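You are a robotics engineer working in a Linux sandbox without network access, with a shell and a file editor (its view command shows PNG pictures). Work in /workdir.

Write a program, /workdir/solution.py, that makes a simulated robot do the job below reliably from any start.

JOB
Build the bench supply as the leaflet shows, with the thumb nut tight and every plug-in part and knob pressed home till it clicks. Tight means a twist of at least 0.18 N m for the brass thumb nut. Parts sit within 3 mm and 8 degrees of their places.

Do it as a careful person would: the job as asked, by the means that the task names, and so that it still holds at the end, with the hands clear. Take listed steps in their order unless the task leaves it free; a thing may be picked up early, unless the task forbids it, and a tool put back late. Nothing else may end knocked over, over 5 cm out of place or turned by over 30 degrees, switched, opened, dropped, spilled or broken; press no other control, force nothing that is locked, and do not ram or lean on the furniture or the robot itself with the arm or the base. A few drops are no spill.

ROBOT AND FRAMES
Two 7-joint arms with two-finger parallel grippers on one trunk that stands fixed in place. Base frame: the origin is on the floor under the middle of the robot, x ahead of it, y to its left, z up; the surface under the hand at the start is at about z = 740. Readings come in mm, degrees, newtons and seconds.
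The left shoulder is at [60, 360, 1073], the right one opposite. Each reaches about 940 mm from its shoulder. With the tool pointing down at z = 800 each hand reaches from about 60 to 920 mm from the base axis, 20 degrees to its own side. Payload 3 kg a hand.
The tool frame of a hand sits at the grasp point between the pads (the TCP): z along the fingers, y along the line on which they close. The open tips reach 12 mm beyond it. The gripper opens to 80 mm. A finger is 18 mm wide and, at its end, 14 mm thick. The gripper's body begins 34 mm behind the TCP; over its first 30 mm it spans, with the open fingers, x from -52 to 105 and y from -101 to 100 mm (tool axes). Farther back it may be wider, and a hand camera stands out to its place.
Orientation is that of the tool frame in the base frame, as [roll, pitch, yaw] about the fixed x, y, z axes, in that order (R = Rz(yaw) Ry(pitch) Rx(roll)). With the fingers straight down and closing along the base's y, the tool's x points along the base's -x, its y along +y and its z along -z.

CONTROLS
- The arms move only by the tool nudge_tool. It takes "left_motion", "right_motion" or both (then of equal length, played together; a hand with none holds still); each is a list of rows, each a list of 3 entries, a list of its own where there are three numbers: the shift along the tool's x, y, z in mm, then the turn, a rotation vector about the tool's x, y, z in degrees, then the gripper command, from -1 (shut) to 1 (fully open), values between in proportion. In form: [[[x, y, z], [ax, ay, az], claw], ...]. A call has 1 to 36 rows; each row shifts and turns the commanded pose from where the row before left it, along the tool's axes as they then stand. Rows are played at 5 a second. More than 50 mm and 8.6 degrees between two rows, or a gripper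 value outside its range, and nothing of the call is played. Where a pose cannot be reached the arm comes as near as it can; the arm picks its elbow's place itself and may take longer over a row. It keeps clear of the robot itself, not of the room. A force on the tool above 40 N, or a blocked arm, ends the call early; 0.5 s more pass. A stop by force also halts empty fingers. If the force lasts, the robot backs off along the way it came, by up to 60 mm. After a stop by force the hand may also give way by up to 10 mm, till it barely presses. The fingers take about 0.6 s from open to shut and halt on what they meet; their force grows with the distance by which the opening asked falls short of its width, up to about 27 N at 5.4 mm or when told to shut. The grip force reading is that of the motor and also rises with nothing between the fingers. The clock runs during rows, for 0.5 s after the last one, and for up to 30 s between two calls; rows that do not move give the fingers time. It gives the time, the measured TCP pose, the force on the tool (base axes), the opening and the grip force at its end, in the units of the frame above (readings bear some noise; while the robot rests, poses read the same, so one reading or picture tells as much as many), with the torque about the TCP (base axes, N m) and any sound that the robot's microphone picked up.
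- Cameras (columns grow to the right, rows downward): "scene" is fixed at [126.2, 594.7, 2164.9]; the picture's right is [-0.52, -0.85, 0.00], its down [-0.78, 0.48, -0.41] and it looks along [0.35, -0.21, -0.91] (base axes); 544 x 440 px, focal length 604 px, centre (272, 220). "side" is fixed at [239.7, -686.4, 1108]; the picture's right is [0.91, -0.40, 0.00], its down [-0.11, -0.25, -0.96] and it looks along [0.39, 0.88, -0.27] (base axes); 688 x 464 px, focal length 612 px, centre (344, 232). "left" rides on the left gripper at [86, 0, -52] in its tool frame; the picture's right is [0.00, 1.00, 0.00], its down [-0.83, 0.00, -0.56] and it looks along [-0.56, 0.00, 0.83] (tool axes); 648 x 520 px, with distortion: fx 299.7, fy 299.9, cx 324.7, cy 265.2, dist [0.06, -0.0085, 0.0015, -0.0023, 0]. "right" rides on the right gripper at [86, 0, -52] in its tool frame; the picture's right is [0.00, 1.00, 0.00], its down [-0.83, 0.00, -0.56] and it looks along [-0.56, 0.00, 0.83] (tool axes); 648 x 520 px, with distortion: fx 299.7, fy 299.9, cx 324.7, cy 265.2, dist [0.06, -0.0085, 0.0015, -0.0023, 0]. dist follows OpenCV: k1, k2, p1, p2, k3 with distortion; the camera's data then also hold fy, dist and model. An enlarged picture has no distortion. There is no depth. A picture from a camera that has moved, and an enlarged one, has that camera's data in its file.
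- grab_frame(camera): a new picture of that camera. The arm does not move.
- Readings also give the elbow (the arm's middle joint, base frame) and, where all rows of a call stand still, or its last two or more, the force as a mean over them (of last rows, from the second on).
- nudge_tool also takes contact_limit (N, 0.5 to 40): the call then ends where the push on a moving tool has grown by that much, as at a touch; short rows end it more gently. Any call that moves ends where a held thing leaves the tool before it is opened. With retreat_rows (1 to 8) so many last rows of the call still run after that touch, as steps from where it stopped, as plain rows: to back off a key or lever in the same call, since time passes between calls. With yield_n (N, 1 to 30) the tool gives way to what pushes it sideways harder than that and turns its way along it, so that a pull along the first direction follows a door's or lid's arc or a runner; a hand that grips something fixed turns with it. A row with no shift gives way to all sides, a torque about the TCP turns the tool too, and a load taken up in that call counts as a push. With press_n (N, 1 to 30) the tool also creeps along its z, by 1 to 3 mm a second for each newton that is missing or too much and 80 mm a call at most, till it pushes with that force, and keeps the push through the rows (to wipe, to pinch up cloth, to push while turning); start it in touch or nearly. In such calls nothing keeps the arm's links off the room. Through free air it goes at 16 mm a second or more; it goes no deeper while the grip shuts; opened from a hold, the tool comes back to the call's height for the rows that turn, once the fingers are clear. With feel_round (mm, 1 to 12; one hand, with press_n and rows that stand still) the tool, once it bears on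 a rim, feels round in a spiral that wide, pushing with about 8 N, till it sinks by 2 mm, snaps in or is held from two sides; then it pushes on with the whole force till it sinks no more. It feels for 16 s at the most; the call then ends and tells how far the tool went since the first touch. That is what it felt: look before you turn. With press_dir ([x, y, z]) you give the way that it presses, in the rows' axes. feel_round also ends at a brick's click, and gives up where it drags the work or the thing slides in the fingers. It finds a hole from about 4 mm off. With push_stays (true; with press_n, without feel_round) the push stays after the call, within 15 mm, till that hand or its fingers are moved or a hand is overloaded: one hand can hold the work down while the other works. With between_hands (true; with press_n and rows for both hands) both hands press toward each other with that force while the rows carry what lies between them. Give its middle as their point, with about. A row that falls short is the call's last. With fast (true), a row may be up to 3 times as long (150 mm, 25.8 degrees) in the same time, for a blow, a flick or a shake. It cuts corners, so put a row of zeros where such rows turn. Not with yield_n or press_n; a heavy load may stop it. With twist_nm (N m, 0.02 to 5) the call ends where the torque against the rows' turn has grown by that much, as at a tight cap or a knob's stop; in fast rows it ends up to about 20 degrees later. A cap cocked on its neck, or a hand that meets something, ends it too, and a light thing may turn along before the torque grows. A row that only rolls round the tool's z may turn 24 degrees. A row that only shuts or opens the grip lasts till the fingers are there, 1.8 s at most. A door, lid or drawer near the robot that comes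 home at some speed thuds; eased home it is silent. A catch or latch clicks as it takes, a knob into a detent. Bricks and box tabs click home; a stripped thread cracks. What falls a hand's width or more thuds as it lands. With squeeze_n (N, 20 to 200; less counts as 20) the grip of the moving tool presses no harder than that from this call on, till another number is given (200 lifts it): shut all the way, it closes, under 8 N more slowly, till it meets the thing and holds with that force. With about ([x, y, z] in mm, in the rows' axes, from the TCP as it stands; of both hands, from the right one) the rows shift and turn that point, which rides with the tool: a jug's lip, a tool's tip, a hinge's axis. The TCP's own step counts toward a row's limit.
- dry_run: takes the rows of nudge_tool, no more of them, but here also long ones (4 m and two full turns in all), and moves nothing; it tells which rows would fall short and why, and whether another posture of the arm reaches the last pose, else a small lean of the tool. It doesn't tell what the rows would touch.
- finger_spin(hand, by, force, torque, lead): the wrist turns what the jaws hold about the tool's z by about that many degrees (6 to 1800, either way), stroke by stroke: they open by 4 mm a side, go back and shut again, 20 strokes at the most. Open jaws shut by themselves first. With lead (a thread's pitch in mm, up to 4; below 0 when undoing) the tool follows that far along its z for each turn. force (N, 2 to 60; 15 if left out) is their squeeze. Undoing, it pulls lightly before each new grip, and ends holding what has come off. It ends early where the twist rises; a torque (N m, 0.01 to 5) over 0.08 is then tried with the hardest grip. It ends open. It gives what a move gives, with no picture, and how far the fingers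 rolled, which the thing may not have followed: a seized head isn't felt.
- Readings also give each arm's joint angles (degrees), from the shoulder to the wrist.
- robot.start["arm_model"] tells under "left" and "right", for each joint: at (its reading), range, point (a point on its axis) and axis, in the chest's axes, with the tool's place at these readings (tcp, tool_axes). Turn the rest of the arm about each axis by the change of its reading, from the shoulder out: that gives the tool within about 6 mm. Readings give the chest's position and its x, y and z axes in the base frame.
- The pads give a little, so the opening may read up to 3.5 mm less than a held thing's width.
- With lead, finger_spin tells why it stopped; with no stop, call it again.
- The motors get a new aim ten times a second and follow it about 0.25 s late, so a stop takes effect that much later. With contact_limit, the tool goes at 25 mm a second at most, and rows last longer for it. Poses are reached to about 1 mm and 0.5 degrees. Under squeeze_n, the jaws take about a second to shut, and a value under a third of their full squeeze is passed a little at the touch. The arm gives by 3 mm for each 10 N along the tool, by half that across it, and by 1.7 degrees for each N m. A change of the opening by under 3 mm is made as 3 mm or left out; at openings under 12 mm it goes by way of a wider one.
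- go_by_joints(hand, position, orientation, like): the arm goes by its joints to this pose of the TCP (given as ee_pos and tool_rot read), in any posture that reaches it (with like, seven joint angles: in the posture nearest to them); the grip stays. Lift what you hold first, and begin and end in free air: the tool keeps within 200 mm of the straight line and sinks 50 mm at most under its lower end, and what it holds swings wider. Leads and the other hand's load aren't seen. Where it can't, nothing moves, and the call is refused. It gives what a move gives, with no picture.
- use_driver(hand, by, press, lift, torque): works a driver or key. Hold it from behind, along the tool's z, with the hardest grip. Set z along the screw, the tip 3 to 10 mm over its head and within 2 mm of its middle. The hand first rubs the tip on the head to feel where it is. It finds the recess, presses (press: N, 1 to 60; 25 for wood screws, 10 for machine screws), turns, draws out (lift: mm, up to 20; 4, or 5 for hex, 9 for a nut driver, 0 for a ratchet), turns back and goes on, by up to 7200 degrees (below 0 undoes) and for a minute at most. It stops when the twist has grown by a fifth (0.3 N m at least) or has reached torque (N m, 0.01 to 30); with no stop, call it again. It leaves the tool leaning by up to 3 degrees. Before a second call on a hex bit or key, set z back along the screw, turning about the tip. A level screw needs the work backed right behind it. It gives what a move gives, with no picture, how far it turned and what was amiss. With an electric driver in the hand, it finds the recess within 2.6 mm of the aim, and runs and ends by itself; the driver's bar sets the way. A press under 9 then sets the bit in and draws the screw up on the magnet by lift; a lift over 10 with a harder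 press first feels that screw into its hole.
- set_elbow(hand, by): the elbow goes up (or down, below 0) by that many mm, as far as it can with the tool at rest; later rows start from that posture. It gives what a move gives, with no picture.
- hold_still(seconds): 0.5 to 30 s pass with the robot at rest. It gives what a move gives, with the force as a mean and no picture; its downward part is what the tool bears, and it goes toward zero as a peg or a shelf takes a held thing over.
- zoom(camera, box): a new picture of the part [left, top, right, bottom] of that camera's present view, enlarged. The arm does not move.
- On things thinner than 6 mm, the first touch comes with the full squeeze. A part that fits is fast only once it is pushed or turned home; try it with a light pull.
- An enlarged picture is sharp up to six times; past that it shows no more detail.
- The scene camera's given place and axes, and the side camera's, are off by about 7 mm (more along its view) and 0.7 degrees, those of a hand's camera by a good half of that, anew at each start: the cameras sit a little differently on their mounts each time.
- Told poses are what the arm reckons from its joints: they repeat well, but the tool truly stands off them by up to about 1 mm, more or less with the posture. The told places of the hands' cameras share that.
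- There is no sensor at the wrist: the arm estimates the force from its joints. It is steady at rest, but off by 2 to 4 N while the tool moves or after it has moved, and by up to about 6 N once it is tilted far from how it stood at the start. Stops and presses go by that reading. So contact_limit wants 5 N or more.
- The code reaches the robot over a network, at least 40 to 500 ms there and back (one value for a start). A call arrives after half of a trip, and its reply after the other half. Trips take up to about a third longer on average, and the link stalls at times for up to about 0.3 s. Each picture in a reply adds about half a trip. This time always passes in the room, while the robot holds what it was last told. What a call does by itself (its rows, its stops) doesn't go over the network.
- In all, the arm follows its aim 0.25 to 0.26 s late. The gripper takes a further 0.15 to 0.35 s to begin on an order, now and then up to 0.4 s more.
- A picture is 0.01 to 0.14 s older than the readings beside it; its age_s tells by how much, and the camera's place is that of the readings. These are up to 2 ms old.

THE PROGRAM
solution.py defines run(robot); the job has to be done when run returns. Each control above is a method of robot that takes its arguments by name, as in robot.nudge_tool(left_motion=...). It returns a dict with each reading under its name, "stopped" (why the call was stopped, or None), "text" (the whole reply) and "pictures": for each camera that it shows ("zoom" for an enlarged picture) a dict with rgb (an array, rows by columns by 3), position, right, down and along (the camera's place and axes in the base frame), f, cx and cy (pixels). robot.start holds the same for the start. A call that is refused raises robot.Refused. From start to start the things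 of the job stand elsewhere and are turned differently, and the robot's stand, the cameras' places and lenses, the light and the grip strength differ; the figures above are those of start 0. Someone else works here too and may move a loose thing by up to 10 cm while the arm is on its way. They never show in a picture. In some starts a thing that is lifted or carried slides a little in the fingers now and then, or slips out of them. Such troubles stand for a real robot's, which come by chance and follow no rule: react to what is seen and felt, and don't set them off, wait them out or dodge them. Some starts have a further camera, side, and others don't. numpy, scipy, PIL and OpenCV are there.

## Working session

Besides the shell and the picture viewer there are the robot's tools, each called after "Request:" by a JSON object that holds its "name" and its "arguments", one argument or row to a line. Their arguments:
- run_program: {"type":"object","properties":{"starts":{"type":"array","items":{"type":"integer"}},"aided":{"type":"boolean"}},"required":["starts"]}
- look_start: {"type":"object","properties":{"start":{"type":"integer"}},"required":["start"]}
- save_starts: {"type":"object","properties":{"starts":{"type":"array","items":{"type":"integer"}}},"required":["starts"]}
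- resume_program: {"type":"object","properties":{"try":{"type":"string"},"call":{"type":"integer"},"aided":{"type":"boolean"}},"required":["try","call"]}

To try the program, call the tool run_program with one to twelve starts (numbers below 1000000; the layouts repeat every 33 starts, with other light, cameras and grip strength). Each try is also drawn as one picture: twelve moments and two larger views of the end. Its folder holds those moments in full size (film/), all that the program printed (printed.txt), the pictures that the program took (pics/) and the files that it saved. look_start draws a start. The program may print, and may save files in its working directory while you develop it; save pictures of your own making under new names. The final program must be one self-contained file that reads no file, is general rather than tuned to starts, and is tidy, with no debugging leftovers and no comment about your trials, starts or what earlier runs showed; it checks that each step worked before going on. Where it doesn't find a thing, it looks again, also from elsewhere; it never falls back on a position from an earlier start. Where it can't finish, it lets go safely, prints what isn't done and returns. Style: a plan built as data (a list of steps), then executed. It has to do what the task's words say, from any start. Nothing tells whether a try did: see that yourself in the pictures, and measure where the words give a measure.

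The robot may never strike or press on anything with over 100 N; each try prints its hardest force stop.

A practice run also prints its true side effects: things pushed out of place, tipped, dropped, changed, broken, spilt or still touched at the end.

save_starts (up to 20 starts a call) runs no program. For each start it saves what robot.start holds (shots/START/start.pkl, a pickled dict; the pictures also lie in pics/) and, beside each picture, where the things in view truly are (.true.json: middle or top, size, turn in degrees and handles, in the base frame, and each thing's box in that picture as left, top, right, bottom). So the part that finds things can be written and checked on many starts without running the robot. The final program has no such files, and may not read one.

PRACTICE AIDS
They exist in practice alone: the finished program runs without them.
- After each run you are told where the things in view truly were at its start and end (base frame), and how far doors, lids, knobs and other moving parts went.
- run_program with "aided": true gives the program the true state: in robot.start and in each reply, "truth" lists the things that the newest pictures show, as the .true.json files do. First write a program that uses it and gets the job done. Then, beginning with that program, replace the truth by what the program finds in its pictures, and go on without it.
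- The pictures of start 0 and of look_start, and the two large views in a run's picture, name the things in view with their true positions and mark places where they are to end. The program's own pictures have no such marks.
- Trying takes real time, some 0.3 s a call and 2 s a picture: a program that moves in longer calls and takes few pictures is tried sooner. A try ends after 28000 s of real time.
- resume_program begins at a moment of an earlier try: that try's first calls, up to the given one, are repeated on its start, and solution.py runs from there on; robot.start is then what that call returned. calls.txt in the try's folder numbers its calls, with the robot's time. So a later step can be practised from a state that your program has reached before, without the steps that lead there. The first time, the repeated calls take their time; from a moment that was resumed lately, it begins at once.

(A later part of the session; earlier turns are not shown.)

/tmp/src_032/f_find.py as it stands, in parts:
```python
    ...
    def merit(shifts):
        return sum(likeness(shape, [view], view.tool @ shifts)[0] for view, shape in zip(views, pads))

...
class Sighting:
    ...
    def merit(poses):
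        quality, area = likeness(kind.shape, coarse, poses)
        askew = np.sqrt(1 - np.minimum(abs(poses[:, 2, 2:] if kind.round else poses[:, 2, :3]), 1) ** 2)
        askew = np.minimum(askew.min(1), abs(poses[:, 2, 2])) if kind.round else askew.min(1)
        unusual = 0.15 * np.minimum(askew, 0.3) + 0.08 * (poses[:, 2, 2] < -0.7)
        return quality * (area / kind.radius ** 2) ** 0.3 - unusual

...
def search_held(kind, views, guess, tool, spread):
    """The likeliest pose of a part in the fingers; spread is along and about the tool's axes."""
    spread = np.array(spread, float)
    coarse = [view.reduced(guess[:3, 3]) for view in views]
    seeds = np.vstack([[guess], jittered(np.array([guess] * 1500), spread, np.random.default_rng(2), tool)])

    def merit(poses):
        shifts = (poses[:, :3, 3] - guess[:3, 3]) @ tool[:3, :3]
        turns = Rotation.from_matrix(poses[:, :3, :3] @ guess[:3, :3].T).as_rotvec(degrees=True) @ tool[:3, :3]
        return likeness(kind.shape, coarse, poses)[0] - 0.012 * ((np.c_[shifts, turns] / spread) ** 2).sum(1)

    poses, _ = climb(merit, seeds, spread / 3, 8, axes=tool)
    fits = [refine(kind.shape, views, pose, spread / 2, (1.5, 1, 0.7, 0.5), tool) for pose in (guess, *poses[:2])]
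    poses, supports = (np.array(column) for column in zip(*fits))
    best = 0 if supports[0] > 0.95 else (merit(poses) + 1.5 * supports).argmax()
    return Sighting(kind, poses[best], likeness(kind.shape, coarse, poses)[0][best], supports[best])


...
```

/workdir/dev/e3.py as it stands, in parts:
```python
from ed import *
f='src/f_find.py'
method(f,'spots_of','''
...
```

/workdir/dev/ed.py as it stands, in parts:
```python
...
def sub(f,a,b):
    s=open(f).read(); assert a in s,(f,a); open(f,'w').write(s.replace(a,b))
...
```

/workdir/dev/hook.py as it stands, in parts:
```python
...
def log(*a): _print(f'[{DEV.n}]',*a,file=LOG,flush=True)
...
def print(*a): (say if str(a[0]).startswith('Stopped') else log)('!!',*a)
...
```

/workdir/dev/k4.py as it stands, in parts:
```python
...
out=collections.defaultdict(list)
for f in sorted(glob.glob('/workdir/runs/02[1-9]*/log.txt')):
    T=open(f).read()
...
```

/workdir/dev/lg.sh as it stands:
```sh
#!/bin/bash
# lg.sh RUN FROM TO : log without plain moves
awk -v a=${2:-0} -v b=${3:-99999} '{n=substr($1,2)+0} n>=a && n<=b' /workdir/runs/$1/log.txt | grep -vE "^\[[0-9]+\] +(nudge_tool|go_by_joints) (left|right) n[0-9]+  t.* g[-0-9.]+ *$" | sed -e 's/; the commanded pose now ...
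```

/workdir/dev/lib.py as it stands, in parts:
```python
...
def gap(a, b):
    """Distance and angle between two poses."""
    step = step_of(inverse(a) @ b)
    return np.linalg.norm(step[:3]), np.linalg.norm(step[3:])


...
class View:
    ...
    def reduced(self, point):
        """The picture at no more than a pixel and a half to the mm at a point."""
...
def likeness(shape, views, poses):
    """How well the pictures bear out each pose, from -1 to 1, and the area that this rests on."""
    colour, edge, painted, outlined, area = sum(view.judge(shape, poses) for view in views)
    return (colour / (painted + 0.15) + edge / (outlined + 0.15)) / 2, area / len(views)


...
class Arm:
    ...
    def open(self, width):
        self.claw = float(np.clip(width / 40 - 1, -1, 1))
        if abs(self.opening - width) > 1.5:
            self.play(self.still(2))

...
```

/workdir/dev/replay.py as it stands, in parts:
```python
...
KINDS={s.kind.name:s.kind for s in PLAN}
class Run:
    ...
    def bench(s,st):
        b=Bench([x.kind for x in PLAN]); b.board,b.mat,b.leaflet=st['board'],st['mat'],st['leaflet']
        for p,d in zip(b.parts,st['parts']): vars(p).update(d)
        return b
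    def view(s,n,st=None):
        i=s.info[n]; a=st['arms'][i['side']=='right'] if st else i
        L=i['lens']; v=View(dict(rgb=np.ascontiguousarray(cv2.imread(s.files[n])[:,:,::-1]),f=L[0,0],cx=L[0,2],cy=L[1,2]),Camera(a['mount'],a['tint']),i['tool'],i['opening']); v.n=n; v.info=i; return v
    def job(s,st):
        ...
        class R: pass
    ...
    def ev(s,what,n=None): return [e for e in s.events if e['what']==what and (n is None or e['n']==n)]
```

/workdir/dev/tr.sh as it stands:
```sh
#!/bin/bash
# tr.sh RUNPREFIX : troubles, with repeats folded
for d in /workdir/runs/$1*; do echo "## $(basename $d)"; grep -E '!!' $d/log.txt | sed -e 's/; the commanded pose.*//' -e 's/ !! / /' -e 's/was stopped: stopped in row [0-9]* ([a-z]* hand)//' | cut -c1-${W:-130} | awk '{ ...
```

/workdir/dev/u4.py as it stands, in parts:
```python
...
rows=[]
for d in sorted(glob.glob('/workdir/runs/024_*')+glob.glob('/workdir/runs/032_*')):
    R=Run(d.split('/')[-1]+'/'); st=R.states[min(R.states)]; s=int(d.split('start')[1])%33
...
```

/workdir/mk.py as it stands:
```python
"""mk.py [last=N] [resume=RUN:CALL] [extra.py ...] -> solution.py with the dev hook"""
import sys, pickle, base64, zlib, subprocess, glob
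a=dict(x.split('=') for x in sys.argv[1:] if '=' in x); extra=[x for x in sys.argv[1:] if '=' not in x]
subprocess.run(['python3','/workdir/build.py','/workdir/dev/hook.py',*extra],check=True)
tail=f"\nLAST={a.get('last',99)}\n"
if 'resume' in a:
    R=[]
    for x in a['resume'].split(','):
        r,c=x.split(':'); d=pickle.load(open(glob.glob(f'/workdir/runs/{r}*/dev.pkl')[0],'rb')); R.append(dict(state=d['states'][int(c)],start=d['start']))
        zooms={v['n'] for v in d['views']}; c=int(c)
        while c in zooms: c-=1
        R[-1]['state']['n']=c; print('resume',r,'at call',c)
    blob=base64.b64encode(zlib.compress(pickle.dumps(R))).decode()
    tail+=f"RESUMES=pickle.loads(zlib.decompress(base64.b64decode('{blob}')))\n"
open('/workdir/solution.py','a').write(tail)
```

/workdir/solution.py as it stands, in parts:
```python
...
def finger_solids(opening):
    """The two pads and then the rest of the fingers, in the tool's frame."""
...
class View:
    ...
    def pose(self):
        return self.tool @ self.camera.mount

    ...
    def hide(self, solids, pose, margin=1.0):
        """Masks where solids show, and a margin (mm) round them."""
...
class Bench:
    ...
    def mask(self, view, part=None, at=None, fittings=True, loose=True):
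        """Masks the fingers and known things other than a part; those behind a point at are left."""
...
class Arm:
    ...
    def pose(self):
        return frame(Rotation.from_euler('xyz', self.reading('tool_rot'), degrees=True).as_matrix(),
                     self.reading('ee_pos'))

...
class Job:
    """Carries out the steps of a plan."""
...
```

View /workdir/pics/a.png

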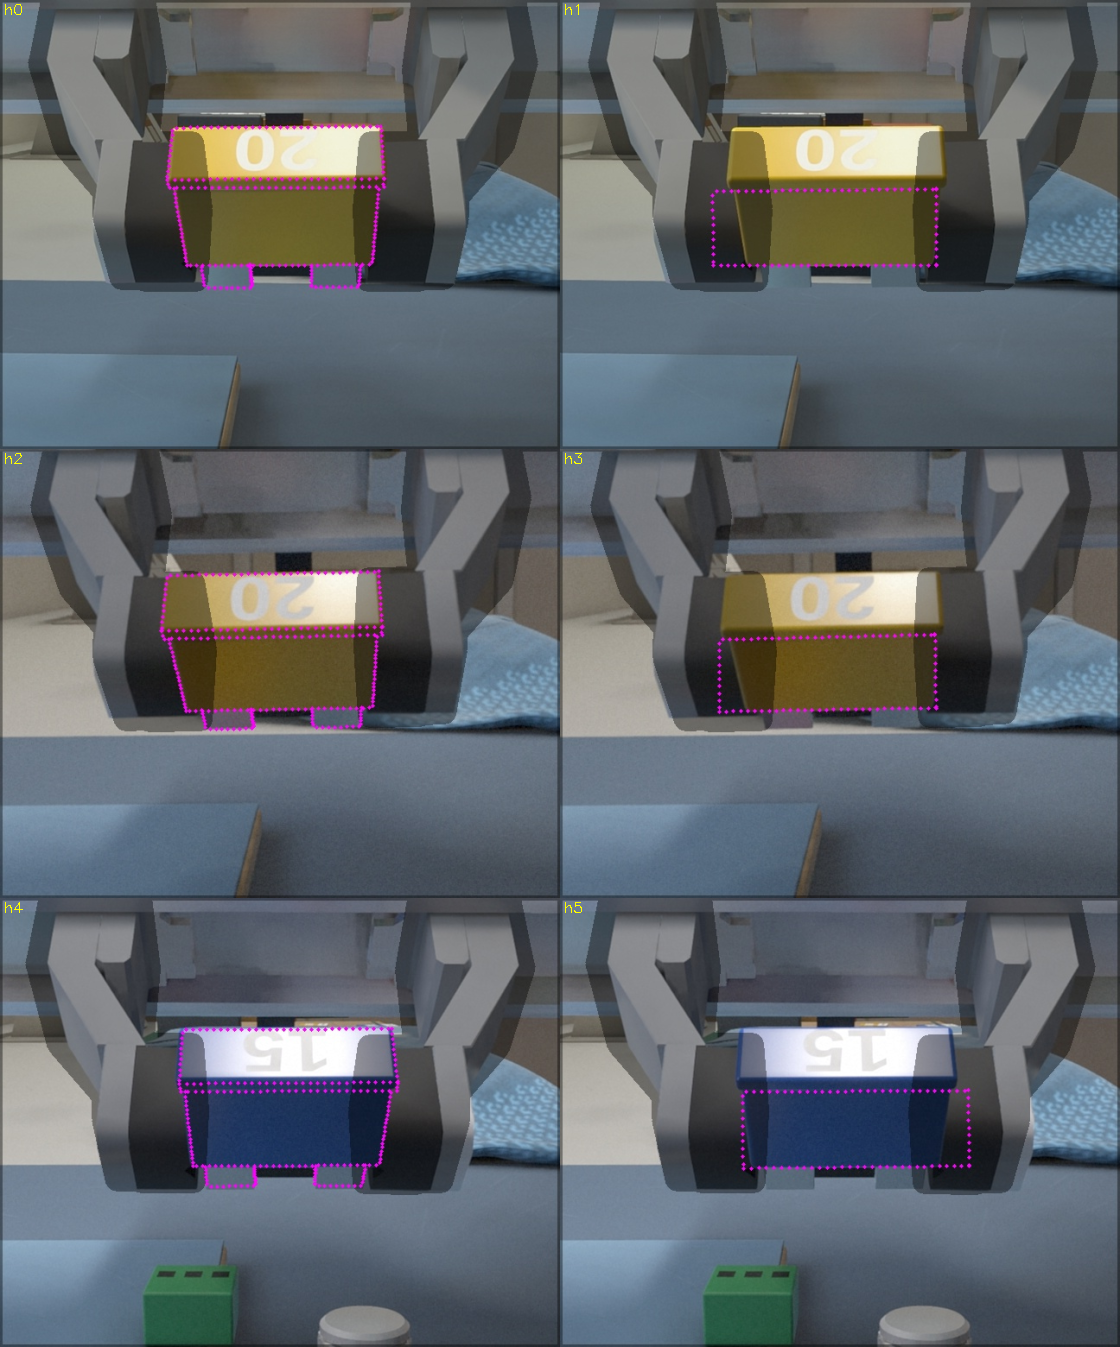

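```bash
cd /workdir/dev; cat > u8.py <<'EOF'
from replay import *
low=[]
for d in sorted(glob.glob('/workdir/runs/024_*')+glob.glob('/workdir/runs/032_*')):
    name=d.split('/')[-1]; R=Run(name+'/'); L=[l for l in open(d+'/log.txt') if '] held ' in l]; E=R.ev('held'); assert len(L)==len(E)
    sup=lambda l:tuple(map(float,[w for w in l.split() if '/' in w][0].split('/')))
    for i,(l,e) in enumerate(zip(L,E)):
        other=np.linalg.norm(R.info[e['views'][0]]['tool'][:3,3]-e['tool'][:3,3])>5
        if e['spread'][4]!=25 and other: low.append((sup(l)[1],name,e['n'],e['kind']))
        if e['spread'][4]==25 and sup(l)[1]>sup(L[i-1])[1]+0.08:
            kind=KINDS[e['kind']]; v=R.view(e['views'][0],e['state']); v.camera.tint=v.camera.tint
            a=[likeness(kind.shape,[v.reduced(e['guess'][:3,3])],p[None])[1][0] for p in (E[i-1]['pose'],e['pose'])]
            print(name,e['n'],e['kind'][:10],'OTHER' if other else 'own',sup(L[i-1]),sup(l),'area %.2f'%(a[1]/a[0]),'gap',np.round(gap(E[i-1]['pose'],e['pose'])),l[l.find('err'):].rsplit(' ',1)[0] if 'err' in l else '')
low.sort(); print(len(low),[(s,k[:6]) for s,_,_,k in low[:25]])
EOF
python3 u8.py
```

```text
024_start13 1044 white knob own (0.61, 0.74) (0.59, 0.87) area 1.00 gap [1. 0.] 
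024_start16 1299 red knob own (0.65, 0.59) (0.66, 0.75) area 1.00 gap [1. 0.] 
024_start16 1417 red knob own (0.33, 0.5) (0.57, 0.59) area 0.78 gap [ 6. 32.] 
024_start16 1508 red knob own (0.57, 0.77) (0.6, 0.9) area 1.02 gap [ 4. 17.] 
024_start16 1584 red knob own (0.51, 0.76) (0.67, 0.88) area 0.90 gap [ 6. 45.] 
024_start20 811 blue fuse OTHER (0.42, 0.85) (0.64, 1.0) area 0.39 gap [ 4. 38.] err[-2.5 -0.2  2.2] tilt 80.9/44
024_start20 817 blue fuse own (0.23, 0.5) (0.43, 0.89) area 1.41 gap [ 5. 31.] err[-0.  -0.5 -0.2] tilt 31.3/30
024_start20 1079 white knob own (0.36, 0.66) (0.38, 0.89) area 1.00 gap [1. 0.] 
024_start4 145 thumb nut own (0.53, 0.81) (0.54, 0.92) area 1.00 gap [1. 1.] err[-0.2  0.2 -0.1] tilt 1.3/0
024_start4 651 relay OTHER (0.18, 0.51) (0.18, 0.89) area 1.22 gap [1. 9.] err[ 0.8 -0.6  0.1] tilt 39.4/40
024_start4 661 relay OTHER (0.42, 0.73) (0.42, 0.98) area 1.00 gap [1. 7.] err[ 0.6 -1.3 -1.1] tilt 40.1/41
024_start4 671 relay OTHER (0.43, 0.71) (0.44, 0.99) area 1.00 gap [2. 7.] err[ 1.3 -0.6 -0.9] tilt 41.0/42
024_start5 884 yellow fus OTHER (0.56, 0.82) (0.55, 0.92) area 1.00 gap [2. 2.] 
024_start5 928 terminal own (0.28, 0.74) (0.3, 0.98) area 1.00 gap [0. 1.] 
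024_start6 120 thumb nut own (0.31, 0.84) (0.34, 0.98) area 1.00 gap [1. 1.] err[-0.8 -0.2 -0.2] tilt 0.1/1
024_start6 455 regulator own (0.04, 0.69) (0.07, 1.0) area 1.00 gap [2. 4.] err[ 0.4 -0.1 -0.9] tilt 9.8/10
024_start6 544 capacitor OTHER (0.51, 0.53) (0.69, 0.97) area 0.90 gap [ 3. 15.] err[-0.1  0.2 -0.1] tilt 48.5/48
024_start8 142 thumb nut own (0.56, 0.83) (0.56, 0.95) area 1.00 gap [1. 0.] err[ 0.   0.1 -0.7] tilt 1.5/0
024_start8 854 yellow fus own (0.52, 0.8) (0.51, 0.99) area 1.00 gap [1. 0.] 
032_start35 98 clamp disc own (0.66, 0.74) (0.66, 0.86) area 0.90 gap [0. 2.] err[-0.5 -1.7 -1. ] tilt 1.2/0
032_start36 944 yellow fus OTHER (0.53, 0.85) (0.6, 1.0) area 0.39 gap [ 5. 37.] 
032_start36 951 yellow fus own (0.3, 0.58) (0.41, 0.92) area 1.41 gap [ 4. 32.] 
032_start36 957 yellow fus OTHER (0.47, 0.75) (0.57, 1.0) area 0.42 gap [11. 38.] 
032_start43 138 thumb nut own (0.64, 0.74) (0.64, 0.84) area 1.00 gap [0. 0.] err[1.3 0.6 0.3] tilt 2.0/0
032_start43 1140 red knob own (0.63, 0.67) (0.65, 0.92) area 0.70 gap [ 4. 13.] 
032_start43 1146 red knob OTHER (0.48, 0.39) (0.53, 0.73) area 0.99 gap [ 4. 16.] 
032_start44 427 capacitor own (0.26, 0.82) (0.26, 0.98) area 1.00 gap [0. 1.] err[-0.6 -1.1 -0.3] tilt 90.5/91
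032_start44 865 blue fuse OTHER (0.36, 0.71) (0.68, 1.0) area 0.56 gap [ 5. 35.] err[-1.5 -0.   3.5] tilt 78.2/42
032_start44 871 blue fuse own (0.18, 0.56) (0.48, 0.93) area 1.41 gap [ 7. 34.] err[ 2.4 -0.4 -1.5] tilt 32.3/30
032_start44 875 blue fuse OTHER (0.35, 0.57) (0.68, 1.0) area 0.56 gap [ 6. 33.] err[-1.5 -0.1  4. ] tilt 77.2/42
032_start44 913 blue fuse own (0.21, 0.68) (0.19, 0.88) area 1.00 gap [1. 2.] err[-0.1 -0.9 -0.4] tilt 45.6/43
032_start44 1121 red knob own (0.53, 0.84) (0.54, 0.95) area 1.00 gap [0. 2.] 
032_start48 946 yellow fus OTHER (0.45, 0.83) (0.65, 0.97) area 0.39 gap [ 3. 31.] 
032_start48 956 yellow fus OTHER (-0.01, 0.59) (0.41, 0.69) area 1.45 gap [ 3. 31.] 
032_start48 967 yellow fus OTHER (0.44, 0.81) (0.41, 0.99) area 0.92 gap [1. 2.] 
032_start49 145 thumb nut own (0.59, 0.8) (0.59, 0.91) area 1.00 gap [1. 0.] err[ 0.1  0.9 -0.9] tilt 1.3/0
032_start52 732 red fuse own (0.32, 0.81) (0.31, 1.0) area 1.00 gap [1. 2.] err[ 1.9 -0.3 -1.4] tilt 43.5/42
032_start54 118 thumb nut own (0.55, 0.67) (0.56, 0.87) area 1.00 gap [0. 6.] err[-0.2 -0.5 -1.3] tilt 2.2/1
032_start54 956 blue fuse own (0.24, 0.7) (0.23, 0.78) area 1.00 gap [3. 1.] err[ 2.  -0.5 -1.7] tilt 45.9/43
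342 [(0.39, 'red kn'), (0.51, 'relay'), (0.53, 'capaci'), (0.57, 'blue f'), (0.59, 'yellow'), (0.71, 'relay'), (0.71, 'red fu'), (0.71, 'blue f'), (0.73, 'relay'), (0.75, 'yellow'), (0.81, 'blue f'), (0.81, 'yellow'), (0.82, 'yellow'), (0.83, 'yellow'), (0.84, 'red fu'), (0.84, 'fan'), (0.84, 'fan'), (0.85, 'blue f'), (0.85, 'blue f'), (0.85, 'yellow'), (0.85, 'fan'), (0.86, 'yellow'), (0.86, 'blue f'), (0.86, 'red fu'), (0.86, 'relay')]
```

```bash
cd /workdir; python3 - <<'EOF'
import sys; sys.path.insert(0,'dev')
from ed import *
sub('src/f_find.py','''    """The likeliest pose of a part in the fingers; spread is along and about the tool's axes."""''','''    """The likeliest pose of a part in the fingers; spread is along and about the tool's axes.

    Poses that would show it end-on don't count, as their few edges fit almost anywhere."""''')
sub('src/f_find.py','''    best = 0 if supports[0] > 0.95 else (merit(poses) + 1.5 * supports).argmax()
    return Sighting(kind, poses[best], likeness(kind.shape, coarse, poses)[0][best], supports[best])''','''    qualities, areas = likeness(kind.shape, coarse, poses)
    supports *= areas > 0.65 * likeness(kind.shape, coarse, guess[None])[1]
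    best = 0 if supports[0] > 0.95 else (merit(poses) + 1.5 * supports).argmax()
    return Sighting(kind, poses[best], qualities[best], supports[best])''')
EOF
python3 build.py; cd dev; cat > u9.py <<'EOF'
from replay import *
for name,n in (('032_start36',944),('032_start48',946),('032_start44',865),('032_start43',1140),('024_start20',811),('032_start36',951)):
    R=Run(name+'/')
    for e in R.ev('held',n)[1:]:
        st=e['state']; j=R.job(st); b=j.bench; kind=KINDS[e['kind']]
        v=b.mask(R.view(n,st),at=e['guess'][:3,3]); v.hide(finger_solids(j.right.opening),j.right.pose,1.5)
        s=search_held(kind,[v],e['guess'],e['tool'],e['spread']); print(name,n,round(s.support,2),np.round(gap(s.pose,e['guess'])),'old',np.round(gap(e['pose'],e['guess'])))
EOF
python3 u9.py; cd ..; cat > dev/x_far.py <<'EOF'
FINAL=False
_co2=Job.carry_out
def carry_out2(self,step):
    far=[p for p in self.bench.parts if p.kind is step.kind and not p.seated and p.pose is not None and min(np.linalg.norm(p.pose[:2,3]-[60,y]) for y in (360,-360))>850]
    if far: return _co2(self,step)
Job.carry_out=carry_out2
EOF
python3 mk.py dev/x_far.py && cd /tmp && python3 -c "import runpy; runpy.run_path('/workdir/solution.py'); print('ok')"
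```

```text
032_start36 944 0.85 [0. 1.] old [ 5. 36.]
032_start48 946 0.93 [1. 1.] old [ 2. 30.]
032_start44 865 0.86 [1. 3.] old [ 6. 34.]
032_start43 1140 0.92 [ 3. 14.] old [ 3. 14.]
024_start20 811 0.85 [1. 2.] old [ 5. 37.]
032_start36 951 0.92 [ 3. 34.] old [ 3. 34.]
ok
```

Request:
{"name": "run_program", "arguments": {
  "starts": [34,48,67,44],
  "aided": true
}}

```text
start 34: the program ran to its end; ended at 282 s after 141 calls; force stops 0; side effects: none; picture: runs/033_start34/film.png
truly, at the start (base frame, mm): supply chassis middle [666.0, 244.0, 786.0], turned -90.0 degrees; ring transformer middle [767.0, 679.0, 754.0], turned -46.0 degrees; clamp disc middle [368.0, 389.0, 746.0], turned -174.0 degrees; brass thumb nut middle [585.0, 500.0, 759.0], turned -134.0 degrees; finned regulator middle [506.0, 220.0, 751.0], turned -11.0 degrees; finned regulator middle [714.0, 42.0, 763.0], turned -118.0 degrees; fan cassette middle [639.0, 2.0, 761.0], turned -178.0 degrees; square rectifier middle [836.0, 521.0, 760.0], turned 39.0 degrees; blue capacitor middle [552.0, 494.0, 763.0], turned 35.0 degrees; blue capacitor middle [517.0, 571.0, 751.0], turned -176.0 degrees; blue capacitor middle [729.0, 460.0, 763.0], turned 33.0 degrees; blue capacitor middle [498.0, 418.0, 751.0], turned -23.0 degrees; orange relay middle [583.0, -86.0, 762.0], turned -177.0 degrees; orange relay middle [522.0, 115.0, 750.0], turned 4.0 degrees; red blade fuse middle [668.0, 585.0, 757.0], turned 57.0 degrees; blue blade fuse middle [511.0, 278.0, 745.0], turned -133.0 degrees
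truly, at the end (base frame, mm): supply chassis middle [666.0, 244.0, 786.0], turned -90.0 degrees; ring transformer middle [767.0, 679.0, 754.0], turned -46.0 degrees; clamp disc middle [368.0, 389.0, 746.0], turned -174.0 degrees; brass thumb nut middle [585.0, 500.0, 759.0], turned -134.0 degrees; finned regulator middle [506.0, 220.0, 751.0], turned -11.0 degrees; finned regulator middle [714.0, 42.0, 763.0], turned -118.0 degrees; fan cassette middle [639.0, 2.0, 761.0], turned -178.0 degrees; square rectifier middle [836.0, 521.0, 760.0], turned 39.0 degrees; blue capacitor middle [554.0, 495.0, 763.0], turned 36.0 degrees; blue capacitor middle [517.0, 571.0, 751.0], turned -176.0 degrees; blue capacitor middle [730.0, 461.0, 763.0], turned 31.0 degrees; blue capacitor middle [498.0, 418.0, 751.0], turned -23.0 degrees; orange relay middle [583.0, -86.0, 762.0], turned -177.0 degrees; orange relay middle [522.0, 115.0, 750.0], turned 4.0 degrees; red blade fuse middle [668.0, 585.0, 757.0], turned 57.0 degrees; blue blade fuse middle [511.0, 278.0, 745.0], turned -133.0 degrees
[141] real 468s, 37 pictures

start 48: the program ran to its end; ended at 769 s after 336 calls; force stops 0; side effects: none; picture: runs/033_start48/film.png
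truly, at the start (base frame, mm): supply chassis middle [716.0, 194.0, 786.0], turned -90.0 degrees; ring transformer middle [874.0, 552.0, 766.0], turned 3.0 degrees; clamp disc middle [542.0, 331.0, 746.0], turned 46.0 degrees; brass thumb nut middle [790.0, 607.0, 750.0], turned 113.0 degrees; finned regulator middle [539.0, -15.0, 751.0], turned 52.0 degrees; finned regulator middle [672.0, -134.0, 763.0], turned 96.0 degrees; fan cassette middle [912.0, -150.0, 756.0], turned 0.0 degrees; square rectifier middle [927.0, 474.0, 748.0], turned -94.0 degrees; blue capacitor middle [742.0, 445.0, 763.0], turned -59.0 degrees; blue capacitor middle [637.0, 455.0, 763.0], turned 90.0 degrees; blue capacitor middle [671.0, 562.0, 763.0], turned 4.0 degrees; blue capacitor middle [565.0, 533.0, 751.0], turned 54.0 degrees; orange relay middle [775.0, -124.0, 762.0], turned -58.0 degrees; orange relay middle [871.0, -60.0, 762.0], turned 94.0 degrees; red blade fuse middle [833.0, 323.0, 757.0], turned -180.0 degrees; blue blade fuse middle [535.0, 228.0, 745.0], turned -104.0 degrees
truly, at the end (base frame, mm): supply chassis middle [715.0, 195.0, 786.0], turned -90.0 degrees; ring transformer middle [874.0, 552.0, 766.0], turned 4.0 degrees; clamp disc middle [542.0, 331.0, 746.0], turned 46.0 degrees; brass thumb nut middle [790.0, 607.0, 750.0], turned 113.0 degrees; finned regulator middle [539.0, -15.0, 751.0], turned 52.0 degrees; finned regulator middle [672.0, -134.0, 763.0], turned 96.0 degrees; fan cassette middle [774.0, 82.0, 800.0], turned -90.0 degrees; square rectifier middle [710.0, 313.0, 776.0], turned 180.0 degrees; blue capacitor middle [742.0, 445.0, 763.0], turned -59.0 degrees; blue capacitor middle [637.0, 456.0, 763.0], turned 90.0 degrees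; blue capacitor middle [671.0, 562.0, 763.0], turned 4.0 degrees; blue capacitor middle [565.0, 533.0, 751.0], turned 54.0 degrees; orange relay middle [708.0, 70.0, 785.0], turned -90.0 degrees; orange relay middle [708.0, 108.0, 786.0], turned -90.0 degrees; red blade fuse middle [833.0, 323.0, 757.0], turned -180.0 degrees; blue blade fuse middle [535.0, 228.0, 745.0], turned -104.0 degrees
[336] real 1199s, 78 pictures

start 67: the program ran to its end; ended at 259 s after 124 calls; force stops 0; side effects: none; picture: runs/033_start67/film.png
truly, at the start (base frame, mm): supply chassis middle [666.0, 244.0, 786.0], turned -90.0 degrees; ring transformer middle [767.0, 679.0, 754.0], turned -46.0 degrees; clamp disc middle [368.0, 389.0, 746.0], turned -174.0 degrees; brass thumb nut middle [585.0, 500.0, 759.0], turned -134.0 degrees; finned regulator middle [506.0, 220.0, 751.0], turned -11.0 degrees; finned regulator middle [714.0, 42.0, 763.0], turned -118.0 degrees; fan cassette middle [639.0, 2.0, 761.0], turned -178.0 degrees; square rectifier middle [836.0, 521.0, 760.0], turned 39.0 degrees; blue capacitor middle [552.0, 494.0, 763.0], turned 35.0 degrees; blue capacitor middle [517.0, 571.0, 751.0], turned -176.0 degrees; blue capacitor middle [728.0, 461.0, 763.0], turned 33.0 degrees; blue capacitor middle [498.0, 418.0, 751.0], turned -23.0 degrees; orange relay middle [583.0, -86.0, 762.0], turned -177.0 degrees; orange relay middle [522.0, 115.0, 750.0], turned 4.0 degrees; red blade fuse middle [668.0, 585.0, 757.0], turned 57.0 degrees; blue blade fuse middle [511.0, 278.0, 745.0], turned -133.0 degrees
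truly, at the end (base frame, mm): supply chassis middle [666.0, 244.0, 786.0], turned -90.0 degrees; ring transformer middle [767.0, 679.0, 754.0], turned -46.0 degrees; clamp disc middle [368.0, 389.0, 746.0], turned -174.0 degrees; brass thumb nut middle [585.0, 500.0, 759.0], turned -134.0 degrees; finned regulator middle [506.0, 220.0, 751.0], turned -11.0 degrees; finned regulator middle [714.0, 42.0, 763.0], turned -118.0 degrees; fan cassette middle [639.0, 2.0, 761.0], turned -178.0 degrees; square rectifier middle [836.0, 521.0, 760.0], turned 39.0 degrees; blue capacitor middle [554.0, 495.0, 763.0], turned 36.0 degrees; blue capacitor middle [517.0, 571.0, 751.0], turned -176.0 degrees; blue capacitor middle [730.0, 462.0, 763.0], turned 31.0 degrees; blue capacitor middle [498.0, 418.0, 751.0], turned -23.0 degrees; orange relay middle [583.0, -86.0, 762.0], turned -177.0 degrees; orange relay middle [522.0, 115.0, 750.0], turned 4.0 degrees; red blade fuse middle [668.0, 585.0, 757.0], turned 57.0 degrees; blue blade fuse middle [511.0, 278.0, 745.0], turned -133.0 degrees
[124] real 424s, 36 pictures

start 44: the program ran to its end; ended at 263 s after 126 calls; force stops 0; side effects: none; picture: runs/033_start44/film.png
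truly, at the start (base frame, mm): supply chassis middle [616.0, 344.0, 786.0], turned -90.0 degrees; ring transformer middle [531.0, 796.0, 754.0], turned 24.0 degrees; clamp disc middle [372.0, 743.0, 746.0], turned 64.0 degrees; brass thumb nut middle [629.0, 731.0, 759.0], turned 1.0 degrees; finned regulator middle [556.0, 24.0, 763.0], turned 5.0 degrees; finned regulator middle [502.0, 144.0, 763.0], turned 117.0 degrees; fan cassette middle [840.0, -5.0, 749.0], turned 119.0 degrees; square rectifier middle [565.0, 725.0, 760.0], turned -102.0 degrees; blue capacitor middle [563.0, 579.0, 763.0], turned -103.0 degrees; blue capacitor middle [482.0, 369.0, 759.0], turned -180.0 degrees; blue capacitor middle [786.0, 715.0, 763.0], turned -152.0 degrees; blue capacitor middle [742.0, 382.0, 763.0], turned -133.0 degrees; orange relay middle [764.0, 48.0, 762.0], turned 123.0 degrees; orange relay middle [747.0, 159.0, 762.0], turned -121.0 degrees; red blade fuse middle [468.0, 397.0, 745.0], turned -31.0 degrees; blue blade fuse middle [734.0, 307.0, 757.0], turned 175.0 degrees
truly, at the end (base frame, mm): supply chassis middle [616.0, 344.0, 786.0], turned -90.0 degrees; ring transformer middle [531.0, 796.0, 754.0], turned 24.0 degrees; clamp disc middle [372.0, 743.0, 746.0], turned 64.0 degrees; brass thumb nut middle [629.0, 731.0, 759.0], turned 1.0 degrees; finned regulator middle [556.0, 24.0, 763.0], turned 5.0 degrees; finned regulator middle [502.0, 144.0, 763.0], turned 117.0 degrees; fan cassette middle [676.0, 232.0, 800.0], turned 90.0 degrees; square rectifier middle [565.0, 725.0, 760.0], turned -102.0 degrees; blue capacitor middle [563.0, 579.0, 763.0], turned -103.0 degrees; blue capacitor middle [482.0, 369.0, 759.0], turned 176.0 degrees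; blue capacitor middle [786.0, 715.0, 763.0], turned -152.0 degrees; blue capacitor middle [742.0, 382.0, 763.0], turned -133.0 degrees; orange relay middle [764.0, 48.0, 762.0], turned 122.0 degrees; orange relay middle [747.0, 159.0, 762.0], turned -120.0 degrees; red blade fuse middle [468.0, 397.0, 745.0], turned -31.0 degrees; blue blade fuse middle [734.0, 307.0, 757.0], turned 175.0 degrees
[126] real 364s, 35 pictures
```

```bash
cd /workdir; bash dev/tr.sh 033; for s in 34 67; do echo "## $s"; W=190 bash dev/lg.sh 033_start$s 50 200 | grep -E 'held|!!|==|plan|snatch|drag|home|snap|find|CONT' | head -30; done; echo '## 48';  W=150 bash dev/lg.sh 033_start48 50 400 | grep -E '!!|==|plan|snatch|drag|home'
```

```text
## 033_start34
## 033_start44
[72] REFUSED go_by_joints it found no way there; nothing moved
## 033_start48
[55]..[114] x2 fan: the fan is not where it was seen
[69] fan: the right hand : the held thing left the tool
[281] REFUSED go_by_joints it found no way there; nothing moved
## 033_start67
## 34
[53] find_mat [690.4 244.1 752.1] yaw -0.0 0.77 4.0s
[53] find_leaflet [924.6 206.5 873.4] yaw -1.1 0.76 0.8s
[53] find 20/20 51s: ring tran 1.08 [768. 679. 754.] t1; clamp dis 1.04 [368. 390. 746.] t1; red knob 1.02 [721. -70. 761.] t4; relay 1.01 [521. 115. 750.] t91; thumb nut 0.99 [585. 501. 759
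[53] == pick yellow fuse real 149s
[53] plan pick NONE 0.3s
[53] snatch left askew w31 lean40 c6.4 at [886.3 653.3 756.8] g[-11.8 -0.1 10.2] 7.4s
[55] plan pick NONE 0.4s
[55] snatch left askew w31 lean40 c6.3 at [886.2 654.1 756.8] g[-11.6 0. 9.9] 9.9s
[59] plan pick NONE 0.1s
[59] snatch left askew w31 lean40 c6.0 at [886. 653.7 756.8] g[-11.6 0. 9.9] 9.4s
[64] == let_go yellow fuse real 224s
[77] find 1/1 1s: yellow fu 1.07 [ 426. -110. 744.] t86
[77] find 0/0 0s: 
[77] == pick yellow fuse real 262s
[77] plan pick right side w30 lean4 c5.7 at [ 418.1 -109.6 754.7] g[-10.7 0. -7.1] 0.6s
[79] plan pick right side w30 lean0 c5.0 at [ 418.2 -109.6 753.8] g[-8.7 0. -7.1] 0.5s
[82] plan pick right side w30 lean0 c4.7 at [ 418. -109.7 754. ] g[-8.7 0. -7.1] 2.6s
[88] held yellow fuse 0.55/0.98 moved [-0.2 0.2 0.1 -0.1 -1.6 0.2] 0.1s
[88] == hand_over yellow fuse real 283s
[92] held yellow fuse 0.43/1.00 moved [ 0.4 0.1 -0.3 0.1 0.2 0. ] 0.1s
[96] held yellow fuse 0.48/0.99 moved [-0.6 -0.5 -0.1 0.1 -0.7 -0.1] 0.1s
[104] held yellow fuse 0.47/0.93 moved [ 0.3 0.1 -0.3 -0.2 0.9 0.3] 0.1s
[104] == fit yellow fuse real 323s
[107] held yellow fuse 0.50/0.95 moved [-0.1 0. 0.1 0.3 -0.3 -0.1] 0.1s
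[109] held yellow fuse 0.49/0.94 moved [ 0.2 0. -0.1 0.2 -0. 0.2] 0.1s
[113] left n11 {'contact_limit': 7} t233 p[602.1 298.3 811. ] r[179.6 0.8 90.5] F[ 1.6 -0.4 -3.1] o29.2 g35.6 stopped in row 9 (left hand): CONTACT 
[128] held yellow fuse 0.45/0.97 moved [ 0.2 0. -0.4 0.1 -0.4 -0. ] 0.1s
[137] left n3 t277 p[601.5 298.8 815.3] r[175.4 -0.6 90.3] F[-1.7 0.4 19.7] o0.0 g25.8 heard: snap
[140] home yellow fuse True 0.93 [ 0. 0.3 0.9 -1.9 0.2 -0.1] 
[140] == finish yellow fuse real 466s
## 67
[52] find_mat [690. 246.3 752.1] yaw 0.1 0.60 2.3s
[52] find_leaflet [920.5 204.3 873.3] yaw -0.7 0.62 0.7s
[52] find 20/20 45s: ring tran 1.07 [766. 682. 754.] t1; clamp dis 1.03 [368. 392. 747.] t2; red knob 1.01 [721. -72. 761.] t3; fan 0.99 [639. 2. 761.] t89; thumb nut 0.95 [584. 502. 759.] t
[52] == pick yellow fuse real 137s
[52] plan pick NONE 0.7s
[52] snatch left askew w31 lean40 c5.7 at [888.8 658.3 758.3] g[-11.9 -0.1 5.3] 17.1s
[54] plan pick NONE 0.1s
[54] snatch left askew w30 lean40 c5.4 at [893.8 659. 758.3] g[-13.2 -0. 0.4] 10.9s
[58] plan pick NONE 0.1s
[58] snatch left askew w30 lean40 c5.1 at [893.9 658.8 758.3] g[-13.3 -0. 0.5] 9.3s
[64] == let_go yellow fuse real 221s
[69] left n12 {'contact_limit': 6} t153 p[ 436.9 -109.7 758.6] r[-179.7 -40.4 179.9] F[0.1 0.1 1.4] o28.3 g31.2 stopped in row 12 (left hand): CONTACT 
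[77] find 1/1 1s: yellow fu 0.99 [ 436. -112. 747.] t79
[77] find 0/0 0s: 
[77] == pick yellow fuse real 256s
[77] plan pick right side w30 lean11 c5.7 at [ 426.9 -111.5 756. ] g[-10.7 0. -7.1] 3.6s
[79] plan pick right side w30 lean0 c5.0 at [ 428.5 -111.1 753.8] g[-8.7 0. -7.1] 0.6s
[82] plan pick right side w30 lean0 c4.7 at [ 428.4 -111.1 753.9] g[-8.7 0. -7.1] 0.1s
[88] held yellow fuse 0.51/1.00 moved [ 0. -0.4 -0.2 0.3 -2.2 0. ] 0.1s
[88] == hand_over yellow fuse real 278s
[92] held yellow fuse 0.44/1.00 moved [ 0.4 -0.1 -0.3 -0. 0.5 -0.1] 0.1s
[96] held yellow fuse 0.58/0.99 moved [-1.5 -0.1 2.1 -0.2 -0.4 -0.1] 0.1s
[105] held yellow fuse 0.58/0.99 moved [-0.1 -0.2 -0.1 0.2 -0.3 -0.1] 0.1s
[105] == fit yellow fuse real 318s
[108] held yellow fuse 0.45/0.99 moved [ 0. -0.1 0. 0.1 0.1 0. ] 0.1s
[110] held yellow fuse 0.51/0.99 moved [ 0.2 -0. -0.1 -0. -0. -0. ] 0.1s
[112] left n10 {'contact_limit': 7} t225 p[602. 299.5 810.7] r[179.2 -0.2 -90.1] F[ 1. 0.1 -1.3] o29.2 g31.0 stopped in row 8 (left hand): CONTACT 
[119] left n3 t249 p[602.8 299.6 803.2] r[177.7 0.3 -90. ] F[-2.5 -2.6 20.7] o29.2 g31.0 heard: snap
[123] home yellow fuse True 0.87 [ 0.2 -0.4 1.2 2.7 -2. 0.3] 
[123] == finish yellow fuse real 420s
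## 48
[55] !! fan: the fan is not where it was seen
[55] == recover fan real 175s
[57] == pick fan real 177s
[57] plan pick NONE 0.8s
[57] snatch right askew w65 lean40 c4.1 at [ 905.3 -149.4 774.1] g[-16.4 10. -0.3] 10.5s
[59] plan pick right other w64 lean30 c13.9 at [ 884. -148.1 770.2] g[-6.2 29.8 -0. ] 1.0s
[62] plan pick right other w64 lean30 c13.7 at [ 884.5 -148.1 769.8] g[-6.2 29.8 -0. ] 2.0s
[69] !! fan: the right hand was stopped: stopped in row 2 (right hand): the held thing left the tool; the commanded pose is now the measured one
[69] == recover fan real 220s
[74] == pick fan real 228s
[74] plan pick right other w64 lean26 c15.1 at [ 891. -126.5 774.9] g[-12.4 6.6 -0. ] 1.3s
[76] plan pick NONE 0.5s
[76] snatch right askew w65 lean33 c3.9 at [ 894. -126.7 776.4] g[-15.6 8.6 0.3] 5.5s
[79] plan pick NONE 0.5s
[79] snatch right askew w65 lean33 c3.6 at [ 894.6 -126.6 776.1] g[-15.7 8.5 0.3] 3.9s
[85] == let_go fan real 269s
[99] == pick fan real 306s
[99] plan pick right side w54 lean1 c2.7 at [484.4 131.7 757.7] g[-7.3 0. 0. ] 4.5s
[104] plan pick right side w54 lean0 c2.8 at [483.2 159.2 756.5] g[ -7.3 0. -28. ] 0.2s
[114] !! fan: the fan is not where it was seen
[114] == recover fan real 340s
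[116] == pick fan real 342s
[116] plan pick right side w54 lean0 c2.7 at [434.3 230.6 757.1] g[ -7.3 0. -25. ] 3.6s
[120] plan pick right side w54 lean0 c2.8 at [434. 233.3 756.6] g[ -7.3 0. -28. ] 0.1s
[122] plan pick right side w54 lean0 c2.5 at [433.6 205.2 756.2] g[-7.3 0. 0. ] 0.1s
[124] plan pick right side w54 lean0 c2.5 at [433.6 233.1 756.4] g[ -7.3 0. -28. ] 0.1s
[126] plan pick right side w54 lean0 c2.5 at [433.6 233.5 756.2] g[ -7.3 0. -28. ] 0.2s
[132] == hand_over fan real 374s
[149] == fit fan real 418s
[166] home fan True 0.98 [-0.4 0. 0.4 0. -0.2 -0.1] err[-0.1 -0.2 -0.1] tilt 0.1/0
[166] == pick rectifier real 479s
[166] plan pick NONE 1.3s
[166] snatch left askew w30 lean35 c5.5 at [926. 471.1 763.6] g[-2.4 -3.6 15.2] 49.9s
[168] plan pick NONE 2.0s
[168] snatch left askew w30 lean41 c5.4 at [926.8 473.1 761.3] g[-1.5 -2. 13.6] 35.4s
[172] plan pick NONE 2.0s
[172] snatch left askew w30 lean41 c4.8 at [924.7 472.8 762.9] g[-2. 2. 14.2] 38.5s
[177] == let_go rectifier real 681s
[188] == pick rectifier real 706s
[188] plan pick left top w28 lean1 c2.6 at [501.1 130.2 763.7] g[-0. 0. 13.2] 2.1s
[190] plan pick left top w28 lean0 c2.6 at [501.7 130.1 761. ] g[-0. 0. 13.2] 0.9s
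[193] plan pick left top w28 lean0 c2.3 at [501.5 130.1 761.4] g[-0. 0. 13.2] 0.6s
[199] == fit rectifier real 726s
[214] home rectifier True 0.85 [ 0.1 -0.1 -0.4 -0.2 0.5 0.1] err[0.5 0.3 0.6] tilt 0.2/0
[214] == pick relay real 774s
[214] plan pick right side w26 lean1 c3.0 at [ 779.1 -135.8 770.3] g[ -8.3 0. -12.9] 6.8s
[218] plan pick right side w26 lean0 c2.9 at [ 780.2 -136.2 767.8] g[ -5.3 0. -12.9] 0.3s
[221] plan pick right side w26 lean0 c2.7 at [ 779.7 -136.3 769.6] g[ -8.3 0. -12.9] 0.4s
[227] == hand_over relay real 808s
[245] == fit relay real 850s
[263] home relay True 0.99 [-0.1 1. 1.6 0.3 -0.3 1.1] err[ 0.3 0.3 -0.1] tilt 0.0/1
[263] == pick relay real 913s
[263] plan pick right other w34 lean33 c11.7 at [864.6 -61.3 775.3] g[-11.3 -3.6 0. ] 2.6s
[268] plan pick right other w34 lean30 c12.0 at [866.5 -60.9 771.9] g[-9.5 -3.1 0. ] 2.1s
[271] plan pick right other w34 lean30 c11.8 at [867. -60.7 771.4] g[-9.5 -3.1 0. ] 1.9s
[279] == put_down relay real 951s
[281] !! REFUSED go_by_joints it found no way there; nothing moved
[287] == pick relay real 998s
[287] plan pick right side w26 lean0 c2.7 at [473.6 130.1 756.8] g[ -5.3 0. -12.9] 6.2s
[290] plan pick right side w26 lean0 c2.9 at [473.1 130.2 755.3] g[ -5.3 0. -12.9] 0.6s
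[292] plan pick right side w26 lean0 c2.5 at [473.3 130.4 755.8] g[ -5.3 0. -12.9] 0.3s
[299] == hand_over relay real 1028s
[315] == fit relay real 1069s
[334] home relay True 0.88 [ 0.7 2. 0.9 -2. 1.4 -1.1] err[ 2.1 -1. -0.9] tilt 0.1/3
[334] == finish relay real 1196s
```

```bash
cd /workdir; python3 - <<'EOF'
import glob,re,numpy as np,collections
S=collections.defaultdict(list); F=[]
for f in sorted(glob.glob('runs/032_*/log.txt')):
    snaps=0
    for l in open(f):
        snaps+='heard: snap' in l
        m=re.search(r'F\[([^\]]*)\]',l)
        if m: F.append((round(float(np.linalg.norm([float(x) for x in m.group(1).split()]))),f[9:16],l[:40]))
        m=re.search(r'\] home (.*?) (True|False) ([\d.]+) \[(.*?)\](?: err\[(.*?)\] tilt [\d.]+/(\d+))?',l)
        if m:
            v=np.array(m.group(4).split(),float); e=np.array((m.group(5) or '0 0 0').split(),float)
            S[m.group(1)].append((np.linalg.norm(v[:3]),np.linalg.norm(v[3:5]),np.linalg.norm(e),int(m.group(6) or 0),m.group(2)=='False'))
    print(f[9:16],'snaps',snaps,end='; ')
print()
for k,v in S.items(): v=np.array(v,float); print(f'{k:17s} n{len(v)} seen max {v[:,0].max():.1f} mm {v[:,1].max():.1f} deg | true max {v[:,2].max():.1f} mm {v[:,3].max():.0f} deg | not home {v[:,4].sum():.0f}')
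print(sorted(F,reverse=True)[:5])
EOF
for s in 33 45; do grep -E 'finger_spin' runs/032_start$s/log.txt | cut -c1-330 | sed -e 's/{.*}//' -e 's/  */ /g' | tail -n 2; n=$(grep finger_spin runs/032_start$s/log.txt | tail -n1 | tr -d '[' | cut -d']' -f1); awk -v a=$n '{n=substr($1,2)+0} n>a && n<a+26' runs/032_start$s/log.txt | grep -oE ' n[0-9]+ .* o[0-9.]+ g[0-9.]+' | sed -E 's/ t[0-9]+ p.*\] +q? ?o/ o/' | tr '\n' ';' ; echo; done
```

```text
start33 snaps 17; start34 snaps 12; start35 snaps 17; start36 snaps 17; start43 snaps 17; start44 snaps 17; start45 snaps 17; start48 snaps 17; start49 snaps 17; start51 snaps 17; start52 snaps 17; start54 snaps 17; 
ring transformer  n12 seen max 1.2 mm 0.8 deg | true max 2.3 mm 0 deg | not home 0
clamp disc        n12 seen max 0.9 mm 1.0 deg | true max 2.3 mm 0 deg | not home 0
thumb nut         n12 seen max 1.6 mm 2.0 deg | true max 2.2 mm 0 deg | not home 0
fan               n12 seen max 3.4 mm 1.5 deg | true max 2.6 mm 0 deg | not home 1
regulator         n24 seen max 0.9 mm 0.5 deg | true max 2.4 mm 0 deg | not home 0
rectifier         n12 seen max 1.7 mm 1.6 deg | true max 1.8 mm 0 deg | not home 0
capacitor         n48 seen max 2.3 mm 5.4 deg | true max 2.8 mm 7 deg | not home 0
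relay             n24 seen max 2.6 mm 3.4 deg | true max 3.3 mm 6 deg | not home 2
red fuse          n12 seen max 1.5 mm 1.7 deg | true max 2.4 mm 3 deg | not home 0
blue fuse         n12 seen max 2.2 mm 2.7 deg | true max 2.7 mm 2 deg | not home 0
yellow fuse       n11 seen max 1.9 mm 2.2 deg | true max 0.0 mm 0 deg | not home 0
terminal          n22 seen max 1.7 mm 1.3 deg | true max 0.0 mm 0 deg | not home 0
red knob          n11 seen max 2.6 mm 0.6 deg | true max 0.0 mm 0 deg | not home 1
white knob        n11 seen max 2.7 mm 2.0 deg | true max 0.0 mm 0 deg | not home 2
[(31, 'start51', '[747]    nudge_tool left n3  t1380 p[565'), (31, 'start36', '[666]    nudge_tool left n3  t1263 p[607'), (30, 'start45', '[375]    nudge_tool left n3  t792 p[671.'), (29, 'start52', '[641]    nudge_tool left n3  t1304 p[656'), (28, 'start51', '[746]    nudge_tool left n3  t1378 p[565')]
[132] finger_spin left n0 t276 p[674.8 347.9 830.1] r[-179.9 -0.8 -45.8] F[0.8 0.8 1.2] M[-0.01, -0.02, 0.05] q o42.8 g0.1 fingers rolled: 1130.0 | strokes: 7
[135] finger_spin left n0 t355 p[674.7 347.4 825.1] r[-179.3 0. 65.7] F[ 1. -0.7 -0.3] M[0.21, -0.06, 0.03] q o42.8 g0.0 the twist at the wrist rose to the torque asked for fingers rolled: 1016.0 | strokes: 8
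 n13  o42.8 g0.0; n2  o42.8 g0.0; n3  o26.5 g40.0; n1  o27.2 g40.0; n1  o26.9 g39.5; n1  o26.6 g40.2; n1  o26.7 g40.3; n1  o26.9 g40.2; n2  o43.0 g0.1; n17  o43.0 g0.1; n3  o26.8 g40.6; n5  o26.9 g39.8; n2  o42.8 g0.0; n17  o42.8 g0.0; n3  o26.8 g40.4; n5  o26.9 g40.4; n2  o42.8 g0.1; n17  o42.8 g0.1; n3  o26.8 g39.5; n5  o26.9 g40.2; n2  o42.8 g0.1; n17  o42.8 g0.0; n2  o38.8 g0.0; n4 {'contact_limit': 15} o38.8 g0.0;
[130] finger_spin left n0 t277 p[674.6 298.1 829.3] r[-179.5 -1.2 -46.3] F[-1.5 -1.9 1.6] M[0.32, -0.02, 0.06] q o41.8 g0.1 fingers rolled: 1120.0 | strokes: 7
[135] finger_spin left n0 t358 p[674.9 297.3 826.3] r[-180. -0.3 41.7] F[-1.6 -1. -1. ] M[0.13, -0.04, 0.0] q o41.8 g0.0 the twist at the wrist rose to the torque asked for fingers rolled: 1042.0 | strokes: 8
 n17  o41.8 g0.0; n2  o41.8 g0.1; n2  o41.8 g0.1; n3  o27.4 g23.2; n1  o27.4 g22.7; n1  o26.9 g22.8; n1  o27.0 g22.6; n1  o27.4 g22.8; n1  o27.5 g23.1; n2  o41.5 g0.0; n17  o41.5 g0.2; n3  o27.4 g23.1; n5  o27.4 g22.7; n2  o41.3 g0.1; n17  o41.3 g0.0; n3  o27.4 g23.3; n5  o27.4 g22.6; n2  o41.3 g0.1; n17  o41.3 g0.1; n3  o27.2 g23.2; n5  o27.4 g22.9; n2  o41.1 g0.1; n17  o41.1 g0.1; n2  o38.2 g0.1; n4 {'contact_limit': 15} o38.2 g0.1;
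```

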